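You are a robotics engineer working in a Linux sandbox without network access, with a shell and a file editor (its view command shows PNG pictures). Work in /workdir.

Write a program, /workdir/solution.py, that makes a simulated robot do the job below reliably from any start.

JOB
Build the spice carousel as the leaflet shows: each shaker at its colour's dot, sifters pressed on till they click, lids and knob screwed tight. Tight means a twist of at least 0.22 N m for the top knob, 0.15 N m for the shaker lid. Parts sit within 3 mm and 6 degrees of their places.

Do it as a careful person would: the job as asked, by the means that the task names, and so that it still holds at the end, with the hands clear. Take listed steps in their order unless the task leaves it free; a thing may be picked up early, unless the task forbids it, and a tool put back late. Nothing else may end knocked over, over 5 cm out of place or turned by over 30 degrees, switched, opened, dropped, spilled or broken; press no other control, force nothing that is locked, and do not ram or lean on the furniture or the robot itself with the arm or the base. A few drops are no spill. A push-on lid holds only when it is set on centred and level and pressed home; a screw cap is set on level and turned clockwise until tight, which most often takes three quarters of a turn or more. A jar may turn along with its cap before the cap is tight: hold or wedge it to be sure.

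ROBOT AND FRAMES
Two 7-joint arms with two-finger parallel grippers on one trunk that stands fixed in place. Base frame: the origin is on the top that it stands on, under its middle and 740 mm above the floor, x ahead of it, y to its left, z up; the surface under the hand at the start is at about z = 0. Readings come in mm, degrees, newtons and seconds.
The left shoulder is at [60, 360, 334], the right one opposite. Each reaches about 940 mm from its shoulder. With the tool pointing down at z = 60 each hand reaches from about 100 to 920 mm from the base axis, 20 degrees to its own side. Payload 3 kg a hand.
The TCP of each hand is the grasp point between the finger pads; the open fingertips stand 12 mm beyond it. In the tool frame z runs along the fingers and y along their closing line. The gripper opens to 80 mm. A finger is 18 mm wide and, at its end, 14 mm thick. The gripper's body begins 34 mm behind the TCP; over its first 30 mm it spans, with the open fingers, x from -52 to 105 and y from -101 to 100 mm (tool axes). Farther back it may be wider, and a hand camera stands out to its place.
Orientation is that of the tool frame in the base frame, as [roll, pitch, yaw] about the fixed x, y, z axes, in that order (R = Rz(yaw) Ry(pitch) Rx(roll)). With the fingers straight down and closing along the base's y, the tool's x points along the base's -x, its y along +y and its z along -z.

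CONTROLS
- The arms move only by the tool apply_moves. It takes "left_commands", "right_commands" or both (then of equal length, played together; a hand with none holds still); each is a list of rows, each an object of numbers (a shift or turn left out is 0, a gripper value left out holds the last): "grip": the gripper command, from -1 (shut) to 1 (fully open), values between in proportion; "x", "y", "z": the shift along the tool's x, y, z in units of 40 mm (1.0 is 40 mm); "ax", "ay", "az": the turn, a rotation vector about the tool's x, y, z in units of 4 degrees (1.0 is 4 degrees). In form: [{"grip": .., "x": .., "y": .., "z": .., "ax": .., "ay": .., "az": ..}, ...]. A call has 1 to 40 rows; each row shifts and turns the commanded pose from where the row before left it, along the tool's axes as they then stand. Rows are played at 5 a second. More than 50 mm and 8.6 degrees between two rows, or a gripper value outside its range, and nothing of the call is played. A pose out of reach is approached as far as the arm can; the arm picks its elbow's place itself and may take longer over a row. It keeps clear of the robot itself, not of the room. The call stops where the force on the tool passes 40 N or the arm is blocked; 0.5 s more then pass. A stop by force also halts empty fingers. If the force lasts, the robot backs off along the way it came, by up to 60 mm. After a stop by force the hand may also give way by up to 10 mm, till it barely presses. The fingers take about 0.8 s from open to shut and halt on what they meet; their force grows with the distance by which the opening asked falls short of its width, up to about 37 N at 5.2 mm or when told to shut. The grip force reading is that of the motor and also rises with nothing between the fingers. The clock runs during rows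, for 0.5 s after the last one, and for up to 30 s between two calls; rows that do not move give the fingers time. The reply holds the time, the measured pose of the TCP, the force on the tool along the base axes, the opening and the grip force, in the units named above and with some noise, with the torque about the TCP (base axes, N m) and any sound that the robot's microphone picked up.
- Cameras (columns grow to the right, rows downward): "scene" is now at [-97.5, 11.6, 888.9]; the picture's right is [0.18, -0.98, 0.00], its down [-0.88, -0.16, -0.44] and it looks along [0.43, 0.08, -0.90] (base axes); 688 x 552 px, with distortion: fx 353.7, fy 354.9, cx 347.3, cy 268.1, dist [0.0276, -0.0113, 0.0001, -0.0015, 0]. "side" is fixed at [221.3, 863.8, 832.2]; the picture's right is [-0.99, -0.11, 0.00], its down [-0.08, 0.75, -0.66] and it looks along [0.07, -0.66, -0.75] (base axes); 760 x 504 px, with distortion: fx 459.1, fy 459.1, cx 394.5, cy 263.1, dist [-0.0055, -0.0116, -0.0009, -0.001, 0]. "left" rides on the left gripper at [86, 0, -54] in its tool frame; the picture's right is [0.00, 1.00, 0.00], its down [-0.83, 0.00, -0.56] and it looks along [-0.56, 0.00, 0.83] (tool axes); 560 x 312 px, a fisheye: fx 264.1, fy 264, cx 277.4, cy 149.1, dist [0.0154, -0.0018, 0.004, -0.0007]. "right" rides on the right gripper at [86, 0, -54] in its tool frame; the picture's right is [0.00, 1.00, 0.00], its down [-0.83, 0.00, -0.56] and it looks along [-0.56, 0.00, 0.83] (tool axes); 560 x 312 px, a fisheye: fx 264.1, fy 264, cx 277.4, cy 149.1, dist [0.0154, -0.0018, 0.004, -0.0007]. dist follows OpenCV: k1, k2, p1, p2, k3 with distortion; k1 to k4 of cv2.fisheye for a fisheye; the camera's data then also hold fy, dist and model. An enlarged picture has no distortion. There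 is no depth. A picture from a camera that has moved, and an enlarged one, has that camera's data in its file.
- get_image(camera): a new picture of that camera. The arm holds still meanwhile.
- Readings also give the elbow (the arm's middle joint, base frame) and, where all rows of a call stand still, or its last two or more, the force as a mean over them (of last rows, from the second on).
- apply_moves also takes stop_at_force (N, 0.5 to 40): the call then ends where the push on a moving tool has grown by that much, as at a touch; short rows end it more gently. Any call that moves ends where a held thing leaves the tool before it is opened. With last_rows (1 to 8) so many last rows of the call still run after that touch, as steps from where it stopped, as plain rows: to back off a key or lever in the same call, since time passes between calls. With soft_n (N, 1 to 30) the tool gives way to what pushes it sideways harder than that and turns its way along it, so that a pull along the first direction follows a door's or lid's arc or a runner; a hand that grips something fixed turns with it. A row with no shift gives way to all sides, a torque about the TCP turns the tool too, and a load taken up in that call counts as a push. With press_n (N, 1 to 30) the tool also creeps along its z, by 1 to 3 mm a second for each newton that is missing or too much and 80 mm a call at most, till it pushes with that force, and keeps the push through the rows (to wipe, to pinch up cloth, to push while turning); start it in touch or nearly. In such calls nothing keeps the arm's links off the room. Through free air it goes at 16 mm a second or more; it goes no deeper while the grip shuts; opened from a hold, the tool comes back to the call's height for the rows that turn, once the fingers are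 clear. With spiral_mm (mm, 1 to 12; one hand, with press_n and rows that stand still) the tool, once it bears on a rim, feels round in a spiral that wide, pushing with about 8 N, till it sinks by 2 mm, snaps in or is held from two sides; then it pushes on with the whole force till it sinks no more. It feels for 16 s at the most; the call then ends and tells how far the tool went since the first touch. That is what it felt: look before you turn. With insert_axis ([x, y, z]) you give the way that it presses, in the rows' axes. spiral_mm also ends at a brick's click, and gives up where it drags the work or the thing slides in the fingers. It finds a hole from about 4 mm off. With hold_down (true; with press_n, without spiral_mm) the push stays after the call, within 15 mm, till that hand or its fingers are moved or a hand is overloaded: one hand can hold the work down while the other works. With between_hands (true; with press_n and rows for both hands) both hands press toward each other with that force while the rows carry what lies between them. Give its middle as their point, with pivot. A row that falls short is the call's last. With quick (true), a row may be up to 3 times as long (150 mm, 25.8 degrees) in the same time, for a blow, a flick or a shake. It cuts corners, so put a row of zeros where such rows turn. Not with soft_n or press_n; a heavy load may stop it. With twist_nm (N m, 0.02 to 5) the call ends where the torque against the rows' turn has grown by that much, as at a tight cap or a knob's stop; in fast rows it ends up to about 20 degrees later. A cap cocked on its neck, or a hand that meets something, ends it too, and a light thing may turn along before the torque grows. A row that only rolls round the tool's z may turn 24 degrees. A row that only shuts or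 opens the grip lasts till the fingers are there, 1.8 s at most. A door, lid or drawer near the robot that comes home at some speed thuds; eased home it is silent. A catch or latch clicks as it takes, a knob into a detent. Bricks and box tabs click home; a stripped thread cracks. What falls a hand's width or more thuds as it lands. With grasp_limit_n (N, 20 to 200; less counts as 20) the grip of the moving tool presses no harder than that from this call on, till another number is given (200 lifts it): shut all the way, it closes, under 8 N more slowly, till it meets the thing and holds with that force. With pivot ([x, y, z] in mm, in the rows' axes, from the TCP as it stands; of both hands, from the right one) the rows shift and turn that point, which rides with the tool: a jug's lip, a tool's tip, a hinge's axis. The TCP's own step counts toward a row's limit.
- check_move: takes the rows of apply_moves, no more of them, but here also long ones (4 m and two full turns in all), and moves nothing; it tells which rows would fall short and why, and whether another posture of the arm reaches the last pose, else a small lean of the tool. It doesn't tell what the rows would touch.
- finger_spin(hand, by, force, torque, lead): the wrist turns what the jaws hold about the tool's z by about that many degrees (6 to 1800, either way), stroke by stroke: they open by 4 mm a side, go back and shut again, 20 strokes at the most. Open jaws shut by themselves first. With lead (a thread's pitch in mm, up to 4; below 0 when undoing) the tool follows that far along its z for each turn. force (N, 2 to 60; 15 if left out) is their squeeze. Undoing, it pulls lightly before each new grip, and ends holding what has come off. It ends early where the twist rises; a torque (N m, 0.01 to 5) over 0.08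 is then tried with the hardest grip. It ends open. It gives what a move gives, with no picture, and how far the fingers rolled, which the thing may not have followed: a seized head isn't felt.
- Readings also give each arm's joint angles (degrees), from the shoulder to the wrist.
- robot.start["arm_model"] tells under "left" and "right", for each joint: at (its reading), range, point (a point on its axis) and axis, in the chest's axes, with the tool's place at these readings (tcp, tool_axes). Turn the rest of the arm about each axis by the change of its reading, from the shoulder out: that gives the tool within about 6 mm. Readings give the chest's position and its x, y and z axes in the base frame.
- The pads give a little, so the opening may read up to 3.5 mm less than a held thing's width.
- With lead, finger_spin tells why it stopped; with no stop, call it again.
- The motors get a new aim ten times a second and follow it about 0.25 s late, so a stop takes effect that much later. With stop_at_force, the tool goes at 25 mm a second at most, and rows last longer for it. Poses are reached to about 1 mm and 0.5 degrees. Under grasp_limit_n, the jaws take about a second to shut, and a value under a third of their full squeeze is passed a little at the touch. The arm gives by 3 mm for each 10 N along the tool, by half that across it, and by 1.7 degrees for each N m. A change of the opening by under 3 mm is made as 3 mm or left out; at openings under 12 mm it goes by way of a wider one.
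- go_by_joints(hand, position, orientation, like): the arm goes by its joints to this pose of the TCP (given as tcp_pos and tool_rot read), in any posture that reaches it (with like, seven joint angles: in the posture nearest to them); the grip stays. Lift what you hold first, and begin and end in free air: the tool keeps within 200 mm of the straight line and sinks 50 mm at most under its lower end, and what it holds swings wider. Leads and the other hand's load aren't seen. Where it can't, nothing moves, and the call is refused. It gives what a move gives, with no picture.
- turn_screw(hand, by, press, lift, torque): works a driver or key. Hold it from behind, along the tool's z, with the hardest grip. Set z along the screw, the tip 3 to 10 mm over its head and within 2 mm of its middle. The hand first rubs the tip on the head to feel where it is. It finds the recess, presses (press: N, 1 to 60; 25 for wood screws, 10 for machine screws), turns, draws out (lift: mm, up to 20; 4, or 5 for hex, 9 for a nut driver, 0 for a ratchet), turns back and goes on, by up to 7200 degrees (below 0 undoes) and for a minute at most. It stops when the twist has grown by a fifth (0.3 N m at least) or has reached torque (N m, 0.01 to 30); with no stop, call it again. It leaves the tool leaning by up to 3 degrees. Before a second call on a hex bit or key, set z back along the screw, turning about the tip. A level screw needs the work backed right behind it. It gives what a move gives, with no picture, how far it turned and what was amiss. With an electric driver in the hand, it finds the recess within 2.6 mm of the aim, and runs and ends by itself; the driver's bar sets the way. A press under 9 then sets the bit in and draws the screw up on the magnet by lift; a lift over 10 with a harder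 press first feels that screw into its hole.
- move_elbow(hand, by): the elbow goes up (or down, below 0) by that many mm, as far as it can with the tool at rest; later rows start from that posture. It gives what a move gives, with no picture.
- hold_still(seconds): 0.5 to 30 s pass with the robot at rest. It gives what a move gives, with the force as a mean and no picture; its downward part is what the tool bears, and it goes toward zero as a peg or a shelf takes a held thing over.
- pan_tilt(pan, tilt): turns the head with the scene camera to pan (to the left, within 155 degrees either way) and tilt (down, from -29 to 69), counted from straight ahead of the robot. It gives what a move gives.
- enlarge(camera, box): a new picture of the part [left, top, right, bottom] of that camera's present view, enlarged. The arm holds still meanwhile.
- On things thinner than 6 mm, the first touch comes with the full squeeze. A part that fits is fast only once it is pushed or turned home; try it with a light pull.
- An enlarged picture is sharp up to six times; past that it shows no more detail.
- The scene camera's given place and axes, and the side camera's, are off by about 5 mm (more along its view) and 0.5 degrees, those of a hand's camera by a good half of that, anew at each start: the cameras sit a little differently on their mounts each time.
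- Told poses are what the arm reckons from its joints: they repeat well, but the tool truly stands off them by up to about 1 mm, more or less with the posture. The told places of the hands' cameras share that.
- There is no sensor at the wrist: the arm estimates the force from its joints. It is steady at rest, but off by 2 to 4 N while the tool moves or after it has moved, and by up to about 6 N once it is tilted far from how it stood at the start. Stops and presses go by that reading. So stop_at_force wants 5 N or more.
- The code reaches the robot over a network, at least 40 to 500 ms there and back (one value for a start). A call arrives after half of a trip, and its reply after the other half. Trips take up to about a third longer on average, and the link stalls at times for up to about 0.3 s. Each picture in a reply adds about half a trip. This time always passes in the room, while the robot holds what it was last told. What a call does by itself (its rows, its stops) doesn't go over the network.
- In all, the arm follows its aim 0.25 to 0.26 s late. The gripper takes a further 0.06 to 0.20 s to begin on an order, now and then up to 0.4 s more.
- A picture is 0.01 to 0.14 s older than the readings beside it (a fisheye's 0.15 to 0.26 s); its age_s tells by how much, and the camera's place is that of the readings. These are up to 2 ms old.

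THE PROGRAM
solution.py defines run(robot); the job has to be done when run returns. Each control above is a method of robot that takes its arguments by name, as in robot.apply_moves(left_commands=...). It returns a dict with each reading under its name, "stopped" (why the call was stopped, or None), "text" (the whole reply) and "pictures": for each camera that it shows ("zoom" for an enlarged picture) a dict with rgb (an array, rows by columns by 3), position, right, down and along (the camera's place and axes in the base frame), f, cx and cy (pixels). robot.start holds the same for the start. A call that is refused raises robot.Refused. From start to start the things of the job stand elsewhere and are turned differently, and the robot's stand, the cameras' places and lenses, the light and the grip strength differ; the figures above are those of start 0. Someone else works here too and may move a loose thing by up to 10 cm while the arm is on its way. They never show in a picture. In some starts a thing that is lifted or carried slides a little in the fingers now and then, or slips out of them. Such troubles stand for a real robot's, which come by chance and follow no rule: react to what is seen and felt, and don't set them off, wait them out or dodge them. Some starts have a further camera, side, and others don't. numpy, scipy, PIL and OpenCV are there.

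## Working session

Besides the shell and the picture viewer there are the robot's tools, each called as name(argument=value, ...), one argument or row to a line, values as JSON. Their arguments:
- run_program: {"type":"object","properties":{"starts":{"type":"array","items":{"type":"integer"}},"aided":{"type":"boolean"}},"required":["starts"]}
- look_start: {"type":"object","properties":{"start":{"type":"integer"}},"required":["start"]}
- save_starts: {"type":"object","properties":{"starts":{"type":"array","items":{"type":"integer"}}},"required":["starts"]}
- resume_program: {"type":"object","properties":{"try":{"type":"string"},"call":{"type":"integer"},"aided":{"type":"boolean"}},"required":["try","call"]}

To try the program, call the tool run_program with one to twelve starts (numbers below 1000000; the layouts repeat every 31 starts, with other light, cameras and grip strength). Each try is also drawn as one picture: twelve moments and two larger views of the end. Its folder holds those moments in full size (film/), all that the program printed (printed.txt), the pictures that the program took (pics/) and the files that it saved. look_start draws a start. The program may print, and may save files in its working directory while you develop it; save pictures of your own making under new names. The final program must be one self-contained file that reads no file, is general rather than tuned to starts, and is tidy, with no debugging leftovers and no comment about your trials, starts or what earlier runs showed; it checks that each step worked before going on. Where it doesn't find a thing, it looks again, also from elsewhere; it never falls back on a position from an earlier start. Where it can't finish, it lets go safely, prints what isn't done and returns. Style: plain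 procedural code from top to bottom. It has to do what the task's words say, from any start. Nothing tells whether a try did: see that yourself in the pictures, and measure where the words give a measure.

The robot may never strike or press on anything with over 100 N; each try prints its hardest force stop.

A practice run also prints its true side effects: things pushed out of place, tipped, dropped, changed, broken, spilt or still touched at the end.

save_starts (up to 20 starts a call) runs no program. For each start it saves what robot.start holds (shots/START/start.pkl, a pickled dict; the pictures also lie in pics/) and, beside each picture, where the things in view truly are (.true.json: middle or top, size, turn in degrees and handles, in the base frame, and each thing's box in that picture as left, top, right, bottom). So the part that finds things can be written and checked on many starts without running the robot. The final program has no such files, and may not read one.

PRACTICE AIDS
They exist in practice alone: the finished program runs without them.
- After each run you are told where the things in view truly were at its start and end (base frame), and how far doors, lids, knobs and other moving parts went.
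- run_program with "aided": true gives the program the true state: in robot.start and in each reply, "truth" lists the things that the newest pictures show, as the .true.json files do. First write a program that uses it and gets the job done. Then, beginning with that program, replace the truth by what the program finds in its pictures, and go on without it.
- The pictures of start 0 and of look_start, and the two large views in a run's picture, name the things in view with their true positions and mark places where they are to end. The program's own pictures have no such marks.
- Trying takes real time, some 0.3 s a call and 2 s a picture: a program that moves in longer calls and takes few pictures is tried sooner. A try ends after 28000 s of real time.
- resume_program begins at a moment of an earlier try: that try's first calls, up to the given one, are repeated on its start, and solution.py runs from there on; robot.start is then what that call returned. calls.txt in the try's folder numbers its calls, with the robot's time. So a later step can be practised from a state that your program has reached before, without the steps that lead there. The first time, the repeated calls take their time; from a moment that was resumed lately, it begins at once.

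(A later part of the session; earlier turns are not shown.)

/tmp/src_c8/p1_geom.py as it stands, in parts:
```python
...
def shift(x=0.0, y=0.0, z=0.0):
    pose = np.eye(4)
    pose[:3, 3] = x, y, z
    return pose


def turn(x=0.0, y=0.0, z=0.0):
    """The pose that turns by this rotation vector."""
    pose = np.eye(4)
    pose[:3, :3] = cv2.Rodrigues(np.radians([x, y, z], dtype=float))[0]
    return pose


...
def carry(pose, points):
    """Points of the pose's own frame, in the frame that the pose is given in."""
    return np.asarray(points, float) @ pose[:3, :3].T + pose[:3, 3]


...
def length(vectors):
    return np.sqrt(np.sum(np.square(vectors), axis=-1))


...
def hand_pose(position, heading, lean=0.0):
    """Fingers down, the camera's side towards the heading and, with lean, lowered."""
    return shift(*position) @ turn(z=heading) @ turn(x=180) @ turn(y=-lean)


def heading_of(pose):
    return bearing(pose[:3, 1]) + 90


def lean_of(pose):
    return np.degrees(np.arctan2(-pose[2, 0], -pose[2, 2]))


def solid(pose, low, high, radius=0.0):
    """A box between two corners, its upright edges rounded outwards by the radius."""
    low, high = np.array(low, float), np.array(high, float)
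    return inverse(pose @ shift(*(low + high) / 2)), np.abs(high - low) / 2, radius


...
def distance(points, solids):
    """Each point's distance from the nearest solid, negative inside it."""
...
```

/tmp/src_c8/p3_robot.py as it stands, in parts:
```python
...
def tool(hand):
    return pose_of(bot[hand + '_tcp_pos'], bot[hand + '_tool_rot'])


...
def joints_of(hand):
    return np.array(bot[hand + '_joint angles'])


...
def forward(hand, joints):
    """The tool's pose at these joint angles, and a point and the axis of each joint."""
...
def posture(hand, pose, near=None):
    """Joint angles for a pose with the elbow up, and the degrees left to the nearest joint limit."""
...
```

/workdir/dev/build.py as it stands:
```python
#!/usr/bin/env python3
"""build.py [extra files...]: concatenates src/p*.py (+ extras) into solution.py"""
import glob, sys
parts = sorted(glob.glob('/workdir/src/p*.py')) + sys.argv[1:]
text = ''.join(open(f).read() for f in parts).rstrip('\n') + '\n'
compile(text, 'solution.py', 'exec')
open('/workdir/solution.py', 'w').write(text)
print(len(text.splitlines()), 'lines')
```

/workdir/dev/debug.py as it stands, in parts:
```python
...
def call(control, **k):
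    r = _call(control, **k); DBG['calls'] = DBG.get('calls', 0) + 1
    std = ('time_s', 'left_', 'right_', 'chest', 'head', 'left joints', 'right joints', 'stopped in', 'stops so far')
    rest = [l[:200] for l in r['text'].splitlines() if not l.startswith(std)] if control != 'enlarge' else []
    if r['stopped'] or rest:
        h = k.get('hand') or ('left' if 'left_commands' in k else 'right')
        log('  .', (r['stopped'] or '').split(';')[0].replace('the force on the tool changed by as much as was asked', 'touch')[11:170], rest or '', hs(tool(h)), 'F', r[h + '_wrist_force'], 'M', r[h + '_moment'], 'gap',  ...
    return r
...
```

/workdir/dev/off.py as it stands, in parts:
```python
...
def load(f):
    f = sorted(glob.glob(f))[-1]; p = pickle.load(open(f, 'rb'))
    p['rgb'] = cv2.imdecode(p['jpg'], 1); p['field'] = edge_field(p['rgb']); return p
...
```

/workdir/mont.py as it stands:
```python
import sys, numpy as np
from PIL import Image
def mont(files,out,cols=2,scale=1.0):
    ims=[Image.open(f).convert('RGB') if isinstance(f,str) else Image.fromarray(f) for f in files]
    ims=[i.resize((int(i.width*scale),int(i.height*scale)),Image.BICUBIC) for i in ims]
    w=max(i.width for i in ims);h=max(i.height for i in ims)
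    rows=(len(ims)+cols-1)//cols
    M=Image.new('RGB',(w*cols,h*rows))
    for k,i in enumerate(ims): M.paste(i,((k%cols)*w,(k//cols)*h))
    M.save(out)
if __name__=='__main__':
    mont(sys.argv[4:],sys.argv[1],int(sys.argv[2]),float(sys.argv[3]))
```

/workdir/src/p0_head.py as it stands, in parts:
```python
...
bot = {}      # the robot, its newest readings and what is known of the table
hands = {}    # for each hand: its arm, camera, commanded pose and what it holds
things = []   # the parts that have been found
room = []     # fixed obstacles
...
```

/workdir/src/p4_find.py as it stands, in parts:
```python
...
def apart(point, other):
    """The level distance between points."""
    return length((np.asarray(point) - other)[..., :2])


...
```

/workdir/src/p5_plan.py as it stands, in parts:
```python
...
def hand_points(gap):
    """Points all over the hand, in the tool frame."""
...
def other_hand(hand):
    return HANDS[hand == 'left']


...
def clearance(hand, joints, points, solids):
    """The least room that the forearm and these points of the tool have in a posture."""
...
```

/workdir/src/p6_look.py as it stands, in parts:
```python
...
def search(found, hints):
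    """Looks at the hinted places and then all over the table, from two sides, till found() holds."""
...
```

```bash
cd /workdir && cat > /tmp/pr2.py <<'EOF'
exec(open('/workdir/dev/off.py').read())
import re, collections
out,h=pickle.load(open('/workdir/runs/032_start7/probe.pkl','rb')); hands.update(h)
base=np.eye(4)
body=[solid(base, (0, 0, 0), (0, 0, 48), 49), solid(base, (-45, -26, 48), (45, 26, 88)), solid(base, (-110, -26, 88), (75, 26, 110)), solid(shift(8, 0, 110) @ turn(y=-9), (0, 0, 0), (0, 0, 520), 18)]
def feet(hand):
    foot = shift(*hands[hand]['shoulder'][:2]) @ shift(-5)
    return [solid(foot, (0, 0, 0), (0, 0, 140), 114), solid(foot, (0, 0, 140), (0, 0, 400), 95)]
rows=[]
for hand,poses,text in out:
    m=re.search(r'\(row (\d+): (.*?); short by ([\d.]+) mm and ([\d.]+)',text)
    if not m: continue
    n,why=int(m[1]),m[2]
    if 'meet' in why:
        P=poses[n-1]; j,sp=posture(hand,P)
        c=[clearance(hand,j,hand_points(50),s) for s in (body,feet(hand),feet(other_hand(hand))+hands[other_hand(hand)]['parked'])]
        # true distances without the table term
        pose,bones,_=forward(hand,j); arm=np.vstack([np.linspace(bones[3], bones[4], 6), carry(pose, [0, 0, -215])]); pts=carry(pose,hand_points(50))
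        c=[min(distance(arm,s).min()-62,distance(pts,s).min()) for s in (body,feet(hand),feet(other_hand(hand))+hands[other_hand(hand)]['parked'])]
        rows.append((min(c),n,why[19:28],hand,P[:3,3].round().tolist(),round(heading_of(P)),round(lean_of(P)),np.round(c),round(sp),j.round()))
ok=[r for r in rows if r[8]>3]
print(len(rows),len(ok),np.percentile([r[0] for r in ok],[25,50,75,90,95,100]).round())
for r in sorted(ok,key=lambda r:-r[0])[:45]: print(*r[1:])
print(hands['right']['limits'])
EOF
python3 /tmp/pr2.py | cut -c1-200
```

```text
409 258 [-33. -16. -10.  -6.  -2. 124.]
1 the other left [365.0, -197.0, 15.0] 204 -25 [212. 152. 124.] 30 [ 57.  46.   0. 100.  36.  45.  53.]
1 the other left [389.0, -256.0, 15.0] 166 -25 [201. 166.  78.] 11 [58. 64.  0. 63. 18. 73. 36.]
1 the robot right [306.0, -116.0, 180.0] 56 12 [182.  78. 256.] 17 [  45.  -13.    0.  157.   -3.   48. -188.]
1 the other left [398.0, -291.0, 15.0] -23 12 [182. 167.  74.] 10 [  61.   65.    0.   61.    8.   64. -146.]
1 the robot left [235.0, 60.0, 15.0] -72 25 [ 63. 111. 183.] 25 [  61.   22.    0.  146.   -8.   37. -184.]
1 the other left [401.0, -308.0, 60.0] 99 0 [176. 158.  48.] 16 [ 63.  57.   0.  72.  -0.  52. -18.]
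1 the other left [401.0, -308.0, 60.0] 50 0 [176. 158.  48.] 16 [ 63.  57.   0.  72.  -0.  52. -67.]
1 the other left [399.0, -296.0, 60.0] 176 -12 [188. 160.  45.] 13 [61. 59.  0. 66. 11. 62. 50.]
1 the other left [345.0, -165.0, 110.0] 163 -25 [215. 152.  23.] 30 [57. 36.  0. 99. 18. 66. 30.]
27 the other right [217.0, 316.0, 110.0] 27 25 [130. 154.  11.] 15 [  72.   53.    0.   70.   18.   77. -142.]
22 the other left [232.0, -261.0, 110.0] -61 0 [123. 151.   4.] 33 [  75.   33.    0.  106.   -0.   41. -167.]
30 the robot left [55.0, -54.0, 110.0] 267 0 [ 2. 88. 82.] 20 [  91.    4.    0.  154.   -0.   22. -183.]
22 the other right [213.0, 232.0, 260.0] -22 0 [127. 166.  -1.] 35 [ 76.  15.   0. 110.   0.  55. -83.]
22 the other left [175.0, -196.0, 110.0] -42 12 [108. 155.  -2.] 38 [  77.   27.    0.  115.    9.   48. -152.]
14 the robot left [136.0, 131.0, 60.0] 248 25 [ -2.  28. 205.] 5 [  76.    1.    0.  169.  -26.   34. -191.]
1 the other left [401.0, -310.0, 110.0] -81 0 [179. 155.  -2.] 11 [  63.   52.    0.   72.   -0.   56. -198.]
1 the other left [405.0, -355.0, 110.0] 33 0 [164. 166.  -2.] 4 [ 64.  65.   0.  49.  -0.  66. -83.]
24 the other left [206.0, -246.0, 110.0] -21 0 [109. 153.  -3.] 35 [  76.   30.    0.  111.   -0.   39. -124.]
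20 the robot left [133.0, 63.0, 15.0] 187 12 [ -4.  75. 189.] 9 [  68.   17.    0.  159.  -85.   12. -200.]
17 the other right [223.0, 191.0, 260.0] 218 -25 [164. 160.  -4.] 29 [69. 21.  0. 98. 13. 82. 27.]
24 the robot right [244.0, 349.0, 110.0] -79 25 [111. 150.  -4.] 29 [ 76.  41.   0.  99.  32.  20. -53.]
1 the robot right [171.0, 30.0, 15.0] 113 25 [ -4. 131.  65.] 14 [  78.   26.    0.  138.  -22.   40. -195.]
19 the other left [158.0, -161.0, 260.0] 210 0 [101. 160.  -5.] 9 [ 79.   2.   0. 128.  -0.  51. 110.]
30 the robot left [53.0, -56.0, 60.0] 270 0 [-6. 91. 86.] 22 [  91.   14.    0.  152.   -0.   14. -179.]
31 the robot left [61.0, -34.0, 60.0] 1 0 [ -6.  80. 111.] 18 [ 90.  12.   0. 156.  -0.  12. -90.]
31 the robot right [57.0, 41.0, 60.0] 183 0 [ -6.  83. 104.] 19 [ 91.  13.   0. 155.   0.  12.  88.]
30 the robot left [76.0, 11.0, 60.0] -39 0 [ -6.  51. 159.] 10 [  87.    8.    0.  164.   -0.    8. -132.]
21 the robot right [208.0, 216.0, 60.0] 233 -12 [119. 150.  -6.] 34 [ 75.  36.   0. 107.   6.  48.  17.]
21 the other right [249.0, 281.0, 15.0] 56 12 [126. 154.  -7.] 22 [  73.   53.    0.   85.    4.   54. -166.]
17 the other left [109.0, -128.0, 260.0] -12 -25 [ 27. 137.  -7.] 36 [ 90.  -5.   0. 138. -34.  47. -78.]
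25 the robot left [103.0, -44.0, 60.0] 84 -12 [ -7. 107.  70.] 28 [ 84.  15.   0. 146.  -5.  31.  -7.]
1 the robot left [219.0, -174.0, 110.0] 257 25 [111. 152.  -7.] 10 [  77.   31.    0.  106.  -12.   66. -199.]
23 the other right [199.0, 227.0, 110.0] -54 0 [107. 154.  -7.] 38 [ 77.  28.   0. 116.   0.  37. -49.]
35 the robot right [42.0, 4.0, 260.0] 203 0 [ -8.  86. 130.] 17 [ 93. -27.   0. 157.   0.  50.  70.]
21 the robot left [241.0, -262.0, 15.0] 208 0 [120. 151.  -8.] 17 [ 74.  45.   0. 102.  -0.  33. 102.]
21 the robot left [250.0, -283.0, 15.0] 203 0 [121. 152.  -8.] 23 [74. 48.  0. 96. -0. 36. 96.]
23 the other right [209.0, 239.0, 110.0] 184 0 [112. 153.  -8.] 36 [ 76.  29.   0. 113.   0.  38.  72.]
19 the other left [258.0, -266.0, 60.0] 257 25 [112. 154.  -8.] 7 [  76.   53.    0.   76.  -12.   74. -202.]
22 the robot left [158.0, -185.0, 110.0] 148 -25 [118. 153.  -8.] 35 [ 75.  29.   0. 111.  19.  60.  30.]
20 the robot left [145.0, -25.0, 15.0] 75 -25 [ -8. 129.  57.] 35 [ 80.  25.   0. 139. -16.  40. -11.]
30 the robot right [68.0, 37.0, 15.0] -24 25 [ -9. 109. 119.] 28 [  89.   22.    0.  146.   88.   23. -152.]
24 the robot right [108.0, -49.0, 60.0] 82 0 [ -9.  25. 194.] 4 [  81.    5.    0.  170.    0.    5. -181.]
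26 the robot left [102.0, 26.0, 60.0] -52 0 [ -9.  42. 182.] 8 [  83.    7.    0.  166.   -0.    7. -150.]
24 the robot right [244.0, 349.0, 60.0] 157 -12 [124. 154.  -9.] 20 [73. 53.  0. 80. 16. 48. 85.]
29 the robot right [64.0, 54.0, 180.0] 195 12 [-9. 85. 89.] 20 [ 91.  -8.   0. 154. -22.  33.  95.]
[[-164.  164.]
 [ -99.   99.]
 [-164.  164.]
 [   6.  174.]
 [-164.  164.]
 [ -33.  179.]
 [-209.  119.]]
```

```bash
cd /workdir && python3 - <<'EOF'
import re,glob
import numpy as np
rows=[]
for f in glob.glob('runs/0[123]*/log.txt'):
    for l in open(f):
        m=re.search(r'\(([-\d.]+) ([-\d.]+) ([-\d.]+) h([-\d.]+) l([-\d.]+)\).*\[([-\d. ]+)\]\s*$',l)
        if m and ('J [' in l or 'odd' in l):
            j=[float(x) for x in m[6].split()]
            if len(j)==7: rows.append((j[0],tuple(j),tuple(round(float(m[i])) for i in range(1,6)),'odd' in l))
rows=sorted(set(rows),reverse=True)
print(len(rows))
for r in rows[:25]: print(r[1:])
print(rows[-5:])
EOF
python3 - <<'EOF'
exec(open('/workdir/dev/off.py').read())
out,h=pickle.load(open('/workdir/runs/032_start7/probe.pkl','rb')); hands.update(h)
for P in (hand_pose((263.6,338.8,121.7),220,-12),hand_pose((319.8,304.8,198),-80,0),hand_pose((177,80.7,159),-22,0),hand_pose((350.8,377.3,118.7),230,12)):
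    j,s=posture('right',P); print(j.round(),s, forward('right',j)[1].round()[[1,2,3,4,5]].tolist())
print(hands['left']['points'],hands['left']['axes'],hands['left']['at'])
EOF
```

```text
850
((145.0, -8.0, -56.0, 140.0, -21.0, 36.0, 46.0), (71, 147, 250, 240, 12), True)
((145.0, -8.0, -56.0, 140.0, -21.0, 36.0, 45.0), (71, 147, 250, 240, 12), True)
((145.0, -8.0, -56.0, 140.0, -22.0, 36.0, 46.0), (71, 147, 250, 240, 12), True)
((144.0, -8.0, -54.0, 140.0, -21.0, 36.0, 46.0), (71, 147, 250, 240, 12), True)
((144.0, -8.0, -54.0, 140.0, -21.0, 36.0, 45.0), (71, 147, 250, 240, 12), True)
((144.0, -8.0, -55.0, 140.0, -21.0, 36.0, 45.0), (71, 147, 250, 240, 12), True)
((94.0, 33.0, -35.0, 106.0, 24.0, 50.0, 28.0), (360, 205, 165, 80, 0), False)
((94.0, 33.0, -35.0, 106.0, 24.0, 50.0, 28.0), (359, 204, 164, 200, 0), False)
((94.0, 33.0, -35.0, 106.0, 24.0, 49.0, 27.0), (360, 205, 164, 80, 0), False)
((94.0, 33.0, -35.0, 106.0, 24.0, 49.0, 27.0), (359, 204, 163, 200, 0), False)
((94.0, 32.0, -34.0, 106.0, 23.0, 49.0, 28.0), (360, 205, 163, 80, 0), False)
((94.0, 32.0, -36.0, 106.0, 24.0, 50.0, 27.0), (360, 204, 166, 200, 0), False)
((94.0, 32.0, -36.0, 106.0, 24.0, 50.0, 27.0), (359, 205, 168, 80, 0), False)
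((94.0, 32.0, -36.0, 106.0, 24.0, 50.0, 27.0), (359, 205, 166, 80, 0), False)
((94.0, 32.0, -36.0, 106.0, 24.0, 50.0, 27.0), (359, 204, 165, 200, 0), False)
((93.0, 32.0, -34.0, 106.0, 23.0, 49.0, 28.0), (360, 205, 162, 80, 0), False)
((93.0, 32.0, -34.0, 106.0, 23.0, 49.0, 28.0), (359, 204, 162, 200, 0), False)
((88.0, -11.0, 2.0, 136.0, -8.0, 45.0, 35.0), (71, 147, 320, 240, 12), True)
((86.0, 12.0, 2.0, 133.0, -0.0, 35.0, 28.0), (80, 160, 149, 240, 0), False)
((85.0, 30.0, 2.0, 131.0, -2.0, 19.0, 29.0), (79, 160, 21, 240, 0), False)
((85.0, 30.0, 2.0, 131.0, -3.0, 19.0, 30.0), (80, 160, 22, 240, 0), False)
((82.0, -6.0, 0.0, 132.0, 0.0, 78.0, 0.0), (115, 38, 268, 262, -25), False)
((76.0, 1.0, 3.0, 143.0, 4.0, 44.0, 15.0), (139, 74, 170, 241, -8), False)
((75.0, 15.0, -1.0, 139.0, -27.0, 24.0, 93.0), (206, 118, 107, 185, 12), False)
((75.0, 9.0, 4.0, 144.0, -2.0, 27.0, 0.0), (150, 99, 120, 260, 0), False)
[(-55.0, (-55.0, -26.0, -1.0, 135.0, -0.0, 71.0, 4.0), (289, 700, 400, 240, 0), False), (-55.0, (-55.0, -27.0, -1.0, 136.0, -0.0, 71.0, 4.0), (290, 701, 400, 240, 0), False), (-55.0, (-55.0, -27.0, -1.0, 136.0, -0.0, 71.0, 4.0), (290, 700, 400, 240, 0), False), (-55.0, (-55.0, -27.0, -1.0, 136.0, -0.0, 71.0, 4.0), (290, 699, 400, 240, 0), False), (-55.0, (-55.0, -27.0, -1.0, 135.0, -0.0, 71.0, 4.0), (290, 699, 400, 240, 0), False)]
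[72. 53.  0. 66.  7. 71. 29.] 13.123844076811658 [[60.0, -360.0, 334.0], [137.0, -119.0, 523.0], [152.0, -72.0, 457.0], [267.0, 285.0, 340.0], [267.0, 285.0, 340.0]]
[ 69.  37.   0.  85.   0.  58. -31.] 22.421993892680753 [[60.0, -360.0, 334.0], [129.0, -183.0, 587.0], [153.0, -122.0, 537.0], [288.0, 223.0, 405.0], [288.0, 223.0, 405.0]]
[ 75.   2.   0. 146.   0.  32. -83.] 28.172566449426682 [[60.0, -360.0, 334.0], [63.0, -350.0, 650.0], [84.0, -270.0, 647.0], [154.0, -5.0, 366.0], [154.0, -5.0, 366.0]]
[69. 54.  0. 71. -6. 44. 23.] 15.625073903802225 [[60.0, -360.0, 334.0], [151.0, -123.0, 522.0], [168.0, -77.0, 456.0], [298.0, 262.0, 304.0], [298.0, 262.0, 304.0]]
[[ 60.1 360.  334. ]
 [ 60.1 360.  334. ]
 [-11.7 360.4 641.8]
 [ 68.6 358.5 660.5]
 [427.7 350.7 501.5]
 [427.7 350.7 501.5]
 [515.8 348.9 394.6]] [[ 0.    0.   -1.  ]
 [ 0.01  1.    0.  ]
 [ 0.23 -0.   -0.97]
 [ 0.02  1.    0.  ]
 [-0.81  0.02  0.59]
 [ 0.02  1.   -0.  ]
 [-0.    0.    1.  ]] [  0.34 -13.13   1.03 139.14   0.33  53.9    1.17]
```

```bash
cd /workdir && cat >> /tmp/pr2.py <<'EOF'
print()
for hand,*p in (('right',263.6,338.8,121.7,220,-12),('right',261.4,317.8,118.7,-50,12),('right',319.8,304.8,198,-80,0),('right',350.8,377.3,118.7,230,12),('right',299.9,280.1,150.1,-30,0),('right',177,80.7,159,-22,0),('right',207.5,40.8,119.4,213,20.5),('left',132,-122,42,100,12),('left',166,-153,269,198,-25),('left',191,-113,193,110,12),('left',177.5,-47,129,97,28),('right',177.5,-47,129,97,28),('right',360,205,165,80,0)):
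    P=hand_pose(p[:3],*p[3:]); j,sp=posture(hand,P)
    pose,bones,_=forward(hand,j); arm=np.vstack([np.linspace(bones[3], bones[4], 6), carry(pose, [0, 0, -215])]); pts=carry(pose,hand_points(50))
    print(hand,p,j.round(),round(sp),[(round(distance(arm,s).min()-62),round(distance(pts,s).min())) for s in (body,feet(hand),feet(other_hand(hand)),hands[other_hand(hand)]['parked'])])
EOF
python3 /tmp/pr2.py | tail -13| cut -c1-200
```

```text
right [263.6, 338.8, 121.7, 220, -12] [72. 53.  0. 66.  7. 71. 29.] 13 [(130, 287), (155, 534), (68, 32), (11, 10)]
right [261.4, 317.8, 118.7, -50, 12] [ 72.  40.   0.  94.  16.  40. -70.] 27 [(136, 243), (150, 488), (86, 42), (36, 23)]
right [319.8, 304.8, 198, -80, 0] [ 69.  37.   0.  85.   0.  58. -31.] 22 [(159, 307), (151, 517), (113, 71), (54, 18)]
right [350.8, 377.3, 118.7, 230, 12] [69. 54.  0. 71. -6. 44. 23.] 16 [(146, 334), (155, 564), (105, 88), (37, 42)]
right [299.9, 280.1, 150.1, -30, 0] [ 69.  35.   0.  95.   0.  49. -81.] 28 [(152, 247), (151, 470), (101, 105), (46, 60)]
right [177, 80.7, 159, -22, 0] [ 75.   2.   0. 146.   0.  32. -83.] 28 [(105, 90), (111, 246), (148, 115), (79, 54)]
right [207.5, 40.8, 119.4, 213, 20.5] [ 64.   4.   0. 154. -68.  11.  98.] 20 [(88, 34), (90, 188), (214, 140), (146, 113)]
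left [132, -122, 42, 100, 12] [ 79.  24.   0. 145. -12.  -1.  11.] 29 [(55, 20), (116, 255), (133, 87), (81, 81)]
left [166, -153, 269, 198, -25] [ 72.   1.   0. 128.  31.  55.  71.] 44 [(145, 143), (160, 326), (159, 78), (99, 30)]
left [191, -113, 193, 110, 12] [ 75.  -0.   0. 147.  -3.  22.   7.] 27 [(109, 107), (111, 277), (156, 105), (94, 54)]
left [177.5, -47, 129, 97, 28] [ 65.   7.   0. 165. -25. -20.   8.] 9 [(115, 38), (48, 180), (271, 186), (210, 170)]
right [177.5, -47, 129, 97, 28] [  74.    1.    0.  150.  -13.   56. -193.] 16 [(105, 38), (100, 186), (169, 180), (98, 129)]
right [360, 205, 165, 80, 0] [  62.   27.    0.  107.    0.   46. -198.] 11 [(193, 266), (155, 478), (185, 138), (138, 96)]
```

```bash
cd /workdir && cat > /tmp/pr3.py <<'EOF'
exec(open('/workdir/dev/off.py').read())
import re
out,h=pickle.load(open('/workdir/runs/032_start7/probe.pkl','rb')); hands.update(h)
def selfd(hand,j):
    pose,b,ax=forward(hand,j); pts=carry(pose,hand_points(50)); pts=pts[hand_points(50)[:,2]>-106]
    def seg(a,c):
        t=np.clip((pts-a)@(c-a)/((c-a)@(c-a)),0,1); return length(pts-a-t[:,None]*(c-a)).min()
    return round(seg(b[3],b[4])), round(seg(b[1],b[2])), round(seg(b[1]-[0,0,330],b[1]))
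for hand,*p in (('right',207.5,40.8,119.4,213,20.5),('right',207.5,40.8,119.4,230,20.5),('left',132,-122,42,100,12),('left',177.5,-47,129,97,28),('right',306,-116,180,56,12),('left',235,60,15,-72,25)):
    P=hand_pose(p[:3],*p[3:]); j,sp=posture(hand,P); print(hand,p,j.round(),selfd(hand,j))
rows=[]
for f in glob.glob('/workdir/runs/0[23]*/log.txt'):
    hand=None
    for l in open(f):
        m=re.search(r' (take|bring) (left|right)',l)
        if m: hand=m[2]
        m=re.search(r'(take|bring|screw_down|grip_anew) ->.*\(([-\d.]+) ([-\d.]+) ([-\d.]+) h([-\d.]+) l([-\d.]+)\)',l)
        if m and hand:
            p=[float(m[i]) for i in range(2,7)]; j,sp=posture(hand,hand_pose(p[:3],*p[3:]))
            rows.append((selfd(hand,j),hand,np.round(p).tolist(),j.round().tolist(),f[14:25],m[1]))
print(len(rows))
seen=set()
for r in sorted(rows):
    k=(r[4],r[0][0]//3)
    if k not in seen and len(seen)<16: print(*r)
    seen.add(k)
print('probe')
rows=[]
for hand,poses,text in out:
    m=re.search(r'\(row (\d+): (.*?); short by ([\d.]+) mm and ([\d.]+)',text)
    if m and 'body' in m[2] and int(m[1])>1:
        P=poses[int(m[1])-1]; j,sp=posture(hand,P)
        if apart(P[:3,3],hands[hand]['shoulder'])<260: rows.append((hand,P[:3,3].round().tolist(),round(heading_of(P)),round(lean_of(P)),j.round().tolist(),round(sp),selfd(hand,j)))
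for r in rows[::5]: print(*r)
EOF
python3 /tmp/pr3.py | cut -c1-200; grep -h "would meet" runs/0[123]*/log.txt | grep -v "0\.0 mm and\|1\.0 mm and 3\|271.0 335" | cut -c1-12,65-250 | head -20
```

```text
right [207.5, 40.8, 119.4, 213, 20.5] [ 64.   4.   0. 154. -68.  11.  98.] (102, 336, 309)
right [207.5, 40.8, 119.4, 230, 20.5] [ 60.   6.   0. 153. -77.   4.  86.] (102, 350, 304)
left [132, -122, 42, 100, 12] [ 79.  24.   0. 145. -12.  -1.  11.] (109, 436, 368)
left [177.5, -47, 129, 97, 28] [ 65.   7.   0. 165. -25. -20.   8.] (109, 343, 292)
right [306, -116, 180, 56, 12] [  46.  -13.    0.  157.   -3.   48. -188.] (110, 316, 303)
left [235, 60, 15, -72, 25] [  61.   22.    0.  146.   -8.   37. -184.] (110, 399, 316)
1157
(102, 224, 216) left [339.0, 200.0, 168.0, 260.0, -0.0] [30.0, -22.0, 0.0, 170.0, 0.0, 32.0, 110.0] 031_start12 grip_anew
(102, 230, 222) left [320.0, 160.0, 167.0, 250.0, -0.0] [38.0, -20.0, 0.0, 169.0, 0.0, 31.0, 107.0] 028_start4/ grip_anew
(102, 241, 233) left [361.0, 204.0, 168.0, 262.0, 0.0] [27.0, -18.0, 0.0, 167.0, -1.0, 32.0, 110.0] 028_start13 grip_anew
(102, 242, 234) left [320.0, 141.0, 168.0, 251.0, -0.0] [40.0, -18.0, 0.0, 167.0, 0.0, 31.0, 110.0] 026_start0/ bring
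(102, 243, 235) left [321.0, 141.0, 166.0, 250.0, -0.0] [40.0, -17.0, 0.0, 167.0, 0.0, 31.0, 110.0] 031_start0/ grip_anew
(102, 244, 212) left [360.0, 263.0, 107.0, 64.0, 12.0] [18.0, -7.0, 0.0, 168.0, 30.0, 24.0, -127.0] 031_start9/ bring
(102, 244, 236) left [322.0, 141.0, 168.0, 250.0, -0.0] [40.0, -18.0, 0.0, 166.0, -0.0, 31.0, 110.0] 023_start0/ bring
(102, 255, 238) left [261.0, 82.0, 138.0, 22.0, 0.0] [54.0, -11.0, 0.0, 166.0, 0.0, 25.0, -104.0] 028_start2/ bring
(102, 256, 231) left [298.0, 116.0, 127.0, 209.0, 12.0] [45.0, -9.0, 0.0, 167.0, -32.0, 22.0, 104.0] 023_start3/ bring
(102, 257, 235) left [359.0, 201.0, 126.0, 268.0, 0.0] [28.0, -9.0, 0.0, 167.0, -0.0, 22.0, 116.0] 028_start10 bring
(102, 262, 241) left [339.0, 162.0, 127.0, 234.0, 0.0] [35.0, -9.0, 0.0, 167.0, -0.0, 22.0, 90.0] 025_start39 bring
(102, 265, 259) left [356.0, 148.0, 169.0, 218.0, 0.0] [36.0, -14.0, 0.0, 162.0, -0.0, 31.0, 74.0] 026_start3/ bring
(102, 277, 249) left [385.0, 208.0, 119.0, 114.0, 12.0] [30.0, -5.0, 0.0, 166.0, 41.0, 11.0, -76.0] 031_start3/ bring
(102, 299, 279) left [387.0, 163.0, 119.0, 52.0, 12.0] [30.0, -1.0, 0.0, 157.0, 27.0, 28.0, -122.0] 028_start1/ grip_anew
(102, 304, 257) right [415.0, -253.0, 78.0, 140.0, 12.0] [11.0, 7.0, 0.0, 159.0, -57.0, 11.0, 107.0] 031_start11 take
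(102, 318, 275) right [444.0, -300.0, 78.0, 252.0, 12.0] [13.0, 8.0, 0.0, 157.0, 49.0, 14.0, -107.0] 028_start5/ take
probe
right [252.0, -270.0, 15.0] 159 25 [28.0, 12.0, 0.0, 171.0, -134.0, 27.0, -176.0] 3 (110, 252, 86)
right [268.0, -316.0, 260.0] 169 0 [12.0, -69.0, 0.0, 179.0, 0.0, 69.0, 23.0] -5 (108, 113, 113)
right [307.0, -358.0, 110.0] 217 25 [10.0, -17.0, 0.0, 179.0, 110.0, 11.0, -134.0] -5 (105, 196, 135)
right [189.0, -208.0, 15.0] 72 -25 [31.0, 51.0, 0.0, 182.0, -17.0, -73.0, -213.0] -40 (106, 262, 99)
right [179.0, -199.0, 15.0] -38 -25 [56.0, 12.0, 0.0, 171.0, -92.0, 25.0, 6.0] 3 (109, 234, 99)
right [303.0, -286.0, 180.0] -73 -12 [22.0, -40.0, 0.0, 180.0, -18.0, 42.0, -71.0] -6 (102, 160, 153)
right [283.0, -395.0, 260.0] -86 -25 [10.0, -63.0, 0.0, 179.0, -27.0, 69.0, -73.0] -5 (102, 120, 119)
right [161.0, -239.0, 15.0] 7 0 [50.0, 23.0, 0.0, 188.0, -0.0, -31.0, -137.0] -14 (105, 231, 86)
right [143.0, -177.0, 15.0] -3 -12 [56.0, 14.0, 0.0, 168.0, -126.0, 13.0, 6.0] 6 (109, 238, 89)
left [208.0, 380.0, 15.0] 146 -12 [-26.0, 13.0, 0.0, 175.0, -101.0, 11.0, 41.0] -1 (105, 225, 84)
left [250.0, 338.0, 15.0] 175 -12 [5.0, 11.0, 0.0, 180.0, -3.0, 1.0, 3.0] -6 (109, 242, 100)
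left [228.0, 229.0, 60.0] 75 25 [38.0, -4.0, 0.0, 177.0, 98.0, 23.0, -164.0] -3 (109, 202, 96)
left [151.0, 197.0, 15.0] 103 -12 [43.0, 13.0, 0.0, 175.0, -68.0, 7.0, 35.0] -1 (105, 239, 95)
left [250.0, 341.0, 15.0] 113 0 [6.0, 18.0, 0.0, 185.0, 0.0, -23.0, -62.0] -11 (102, 231, 88)
left [242.0, 389.0, 15.0] 228 12 [7.0, 32.0, 0.0, 186.0, 14.0, -46.0, 44.0] -13 (105, 241, 93)
left [225.0, 237.0, 15.0] 220 12 [27.0, 14.0, 0.0, 168.0, -119.0, 13.0, -174.0] 6 (110, 239, 99)
left [215.0, 346.0, 260.0] -28 12 [10.0, -74.0, 0.0, 179.0, -4.0, 87.0, -197.0] -5 (109, 113, 111)
left [237.0, 373.0, 15.0] -18 12 [-23.0, 13.0, 0.0, 174.0, -78.0, 8.0, -143.0] 0 (105, 251, 132)
1467.1 c977  as the arm can: row 2 (row 2: the arm would meet the robot's body; short by 11.0 mm and 0.0 degrees)"] (71.3 147.0 239.8 h240.1 l11.9) F [-0.8, -0.2, 1.0] M [0.19, -0.11, -0.2] gap 55.9
1467.9 c978  as the arm can: row 1 (row 1: the arm would meet the robot's body; short by 37.0 mm and 0.0 degrees)"] (71.3 147.1 239.9 h240.1 l12.0) F [-0.7, -0.3, 0.9] M [0.2, -0.08, -0.19] gap 55.9
1485.6 c988  as the arm can: row 1 (row 1: the arm would meet the robot's body; short by 19.0 mm and 0.0 degrees)"] (71.3 147.2 229.3 h240.0 l11.9) F [-1.1, -1.2, 0.9] M [0.31, -0.13, -0.26] gap 55.
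1486.4 c989  as the arm can: row 1 (row 1: the arm would meet the robot's body; short by 46.0 mm and 0.0 degrees)"] (71.3 147.2 229.2 h240.0 l11.9) F [-1.0, -1.2, 0.9] M [0.32, -0.12, -0.29] gap 55.
1504.8 c1000r as the arm can: row 1 (row 1: the arm would meet the robot's body; short by 47.0 mm and 0.0 degrees)"] (71.7 147.1 230.2 h240.1 l11.8) F [-1.2, -1.0, -0.5] M [0.23, -0.09, -0.12] gap 5
1523.3 c1011r as the arm can: row 1 (row 1: the arm would meet the robot's body; short by 47.0 mm and 0.0 degrees)"] (71.1 146.9 230.9 h239.6 l11.8) F [-1.3, -0.4, -0.8] M [0.22, -0.16, 0.03] gap 55
1540.9 c1021r as the arm can: row 1 (row 1: the arm would meet the robot's body; short by 19.0 mm and 0.0 degrees)"] (71.1 147.0 228.3 h239.8 l12.0) F [-0.7, 0.0, 0.4] M [0.16, 0.0, -0.02] gap 55.9
1541.7 c1022r as the arm can: row 1 (row 1: the arm would meet the robot's body; short by 46.0 mm and 0.0 degrees)"] (71.1 147.0 228.3 h239.8 l12.0) F [-0.7, 0.0, 0.4] M [0.16, 0.0, -0.04] gap 55.9
1560.7 c1033r as the arm can: row 1 (row 1: the arm would meet the robot's body; short by 47.0 mm and 0.0 degrees)"] (71.3 146.9 229.9 h239.8 l12.1) F [-0.8, -1.1, 0.7] M [0.29, 0.01, -0.16] gap 55.
1579.0 c1044r as the arm can: row 1 (row 1: the arm would meet the robot's body; short by 47.0 mm and 0.0 degrees)"] (71.3 147.1 230.5 h239.7 l12.3) F [-0.3, -2.4, -0.9] M [0.56, -0.16, -0.06] gap 5
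 329.9 c207  as the arm can: row 2 (row 2: the arm would meet the other arm; short by 21.0 mm and 1.0 degrees)'] (279.6 328.5 127.0 h219.2 l-11.6) F [0.6, -1.4, -0.2] M [0.46, 0.04, -0.01] gap 79.9
 332.4 c208  as the arm can: row 1 (row 1: the arm would meet the other arm; short by 12.0 mm and 0.0 degrees)'] (267.4 336.7 94.5 h219.7 l-12.2) F [0.3, -1.9, -0.6] M [0.16, -0.09, 0.07] gap 63.8
 333.4 c209  as the arm can: row 1 (row 1: the arm would meet the other arm; short by 12.0 mm and 0.0 degrees)'] (267.3 336.7 94.6 h219.7 l-12.2) F [0.3, -2.0, -0.6] M [0.16, -0.09, 0.07] gap 63.8
 335.4 c211 as the arm can: row 1 (row 1: the arm would meet the other arm; short by 17.0 mm and 0.0 degrees)'] (267.3 336.7 94.5 h219.7 l-12.2) F [0.4, -1.9, -0.6] M [0.17, -0.09, 0.06] gap 76.9
 337.1 c212 as the arm can: row 1 (row 1: the arm would meet the other arm; short by 32.0 mm and 0.0 degrees)'] (267.3 336.7 94.5 h219.7 l-12.2) F [0.3, -1.9, -0.6] M [0.16, -0.09, 0.06] gap 76.9
 369.2 c228  as the arm can: row 2 (row 2: the arm would meet the other arm; short by 21.0 mm and 1.0 degrees)'] (279.4 328.8 126.7 h219.3 l-11.9) F [-0.1, -1.3, -0.2] M [0.35, -0.07, 0.08] gap 79.9
 371.3 c229  as the arm can: row 1 (row 1: the arm would meet the other arm; short by 12.0 mm and 0.0 degrees)'] (267.4 336.4 94.6 h219.7 l-12.0) F [1.5, -0.7, -0.5] M [0.3, 0.15, -0.03] gap 63.8
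 372.3 c230  as the arm can: row 1 (row 1: the arm would meet the other arm; short by 12.0 mm and 0.0 degrees)'] (267.4 336.4 94.6 h219.7 l-12.0) F [1.6, -0.7, -0.5] M [0.3, 0.16, -0.03] gap 63.8
 374.4 c232 as the arm can: row 1 (row 1: the arm would meet the other arm; short by 17.0 mm and 0.0 degrees)'] (267.4 336.4 94.6 h219.7 l-12.0) F [1.6, -0.7, -0.5] M [0.29, 0.16, -0.03] gap 76.9
 376.1 c233 as the arm can: row 1 (row 1: the arm would meet the other arm; short by 32.0 mm and 0.0 degrees)'] (267.4 336.4 94.6 h219.7 l-12.0) F [1.6, -0.6, -0.4] M [0.29, 0.17, -0.03] gap 76.9
```

```bash
cd /workdir && cat > dev/probe_stuck.py <<'EOF'


def run(robot):
    t, h, r, b, d, start = pickle.load(open(sorted(__import__('glob').glob('/workdir/runs/031_start7/state_c*.pkl'))[-3], 'rb'))
    now = {k: v for k, v in robot.start.items() if k != 'pictures'}
    robot.start.update(start); things[:] = t; hands.update(h); room[:] = r; bot.update(b, robot=robot); bot.update(now)
    hand = 'right'
    def attempt(pose):
        joints = posture(hand, pose)[0]
        angles = Rotation.from_matrix(pose[:3, :3]).as_euler('xyz', degrees=True)
        try:
            r = call('go_by_joints', hand=hand, position=pose[:3, 3].tolist(), orientation=angles.tolist(), like=joints.tolist())
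            print('OK', pose[:3, 3].round(), joints.round(), joints_of(hand).round(), r['stopped'])
        except robot.Refused as e:
            print('REFUSED', pose[:3, 3].round(), e)
    print(tool(hand)[:3, 3], joints_of(hand))
    here = tool(hand)
    attempt(shift(z=50) @ here)
    attempt(shift(60, -60, 120) @ here)
    attempt(shift(100, -120, 150) @ here)
    attempt(hand_pose((263.6, 338.8, 221.7), 220, -12))
    attempt(hand_pose((400, 100, 250), 220, -12))
    attempt(hand_pose((263.6, 338.8, 221.7), 220, -12))
    attempt(hand_pose((400, 100, 250), 220, -12))
    attempt(hand_pose((1200, 100, 250), 220, -12))
    attempt(hand_pose((300, -600, 250), 100, 0))
    attempt(hand_pose((300, 200, 300), 100, 0))
    attempt(hand_pose((300, 200, 300), 330, 0))
    attempt(hand_pose((300, 200, 300), 120, 0))
    attempt(hand_pose((302, 200, 300), 120, 0))
import pickle
EOF
python3 dev/build.py dev/probe_stuck.py; ls runs/031_start7/state_c*
```

```text
2122 lines
runs/031_start7/state_c0000.pkl
runs/031_start7/state_c0015.pkl
runs/031_start7/state_c0051.pkl
runs/031_start7/state_c0090.pkl
runs/031_start7/state_c0167.pkl
runs/031_start7/state_c0206.pkl
```

resume_program(
  try="031_start7",
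  call=185,
)

```text
start 7: the program ran to its end; ended at 385 s after 13 calls; force stops 1, the hardest at 141 N; side effects: none; picture: runs/033_start7/film.png
truly, at the start (base frame, mm): carousel foot middle [384.0, 213.0, 79.0], turned -13.0 degrees; glide ring middle [252.0, 328.0, 5.0], turned 173.0 degrees; jar rack middle [374.0, 570.0, 31.0], turned 100.0 degrees; handle sleeve middle [505.0, 255.0, 30.0], turned -64.0 degrees; cumin shaker middle [437.0, -153.0, 42.0], turned -93.0 degrees; chilli shaker middle [496.0, 96.0, 42.0], turned -90.0 degrees; garlic shaker middle [351.0, -270.0, 42.0], turned 69.0 degrees; oregano shaker middle [407.0, 77.0, 42.0], turned -104.0 degrees; paprika shaker middle [463.0, -61.0, 42.0], turned -73.0 degrees; top knob middle [460.0, 347.0, 12.0], turned -46.0 degrees; sifter middle [145.0, 142.0, 5.0], turned 148.0 degrees; shaker lid middle [246.0, 177.0, 12.0], turned -105.0 degrees; sifter middle [109.0, 66.0, 5.0], turned 9.0 degrees; shaker lid middle [224.0, 95.0, 12.0], turned -150.0 degrees; sifter middle [232.0, 13.0, 5.0], turned 76.0 degrees; shaker lid middle [354.0, 2.0, 12.0], turned -134.0 degrees
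truly, at the end (base frame, mm): carousel foot middle [360.0, 199.0, 79.0], turned -13.0 degrees; glide ring middle [252.0, 328.0, 5.0], turned 173.0 degrees; jar rack middle [374.0, 570.0, 31.0], turned 100.0 degrees; handle sleeve middle [505.0, 255.0, 30.0], turned -64.0 degrees; cumin shaker middle [437.0, -153.0, 42.0], turned -93.0 degrees; chilli shaker middle [496.0, 96.0, 42.0], turned -90.0 degrees; garlic shaker middle [351.0, -270.0, 42.0], turned 69.0 degrees; oregano shaker middle [440.0, 20.0, 42.0], turned -88.0 degrees; paprika shaker middle [463.0, -61.0, 42.0], turned -73.0 degrees; top knob middle [460.0, 347.0, 12.0], turned -46.0 degrees; sifter middle [145.0, 142.0, 5.0], turned 148.0 degrees; shaker lid middle [340.0, -80.0, 12.0], turned -155.0 degrees; sifter middle [109.0, 66.0, 5.0], turned 9.0 degrees; shaker lid middle [224.0, 95.0, 12.0], turned -150.0 degrees; sifter middle [232.0, 13.0, 5.0], turned 76.0 degrees; shaker lid middle [354.0, 2.0, 12.0], turned -134.0 degrees
[284.8 337.5 175.4] [ 36.2  76.1  76.3  59.  -61.7  92.8  53.5]
OK [285. 338. 225.] [71. 48.  0. 59.  6. 82. 30.] [70. 48.  2. 59.  5. 82. 31.] None
OK [345. 278. 295.] [65. 37.  0. 68.  5. 86. 24.] [64. 38.  0. 68.  4. 86. 25.] None
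OK [385. 218. 325.] [59. 29.  0. 78.  4. 85. 19.] [60. 28. -1. 78.  4. 85. 20.] None
REFUSED [264. 339. 222.] it found no way there; nothing moved
OK [400. 100. 250.] [ 53.  15.   0. 109.   3.  68.  11.] [ 55.  15.  -2. 109.   4.  68.  11.] None
REFUSED [264. 339. 222.] it found no way there; nothing moved
OK [400. 100. 250.] [ 53.  15.   0. 109.   3.  68.  11.] [ 55.  16.  -2. 108.   4.  68.  11.] None
REFUSED [1200.  100.  250.] it found no way there; nothing moved
OK [ 300. -600.  250.] [-45. -31.   0. 162.   0.  49.  35.] [-16. -18.   1. 146.   1.  54.  29.] stopped (right hand): the force on the tool passed its limit at 141 N (the readings are from after the stop); the commanded pose is now the measured one
OK [300. 200. 300.] [  67.   12.    0.  108.    0.   60. -213.] [  41.   14.   28.  108.   -7.   61. -208.] None
OK [300. 200. 300.] [ 67.  12.   0. 108.   0.  60. -83.] [ 68.  12.  -1. 108.   0.  60. -83.] None
OK [300. 200. 300.] [ 67.  12.   0. 108.   0.  60. 127.] [104.  16. -41. 107.  12.  61. 119.] None
OK [302. 200. 300.] [ 67.  12.   0. 107.   0.  60. 127.] [104.  16. -41. 107.  12.  61. 119.] None
```

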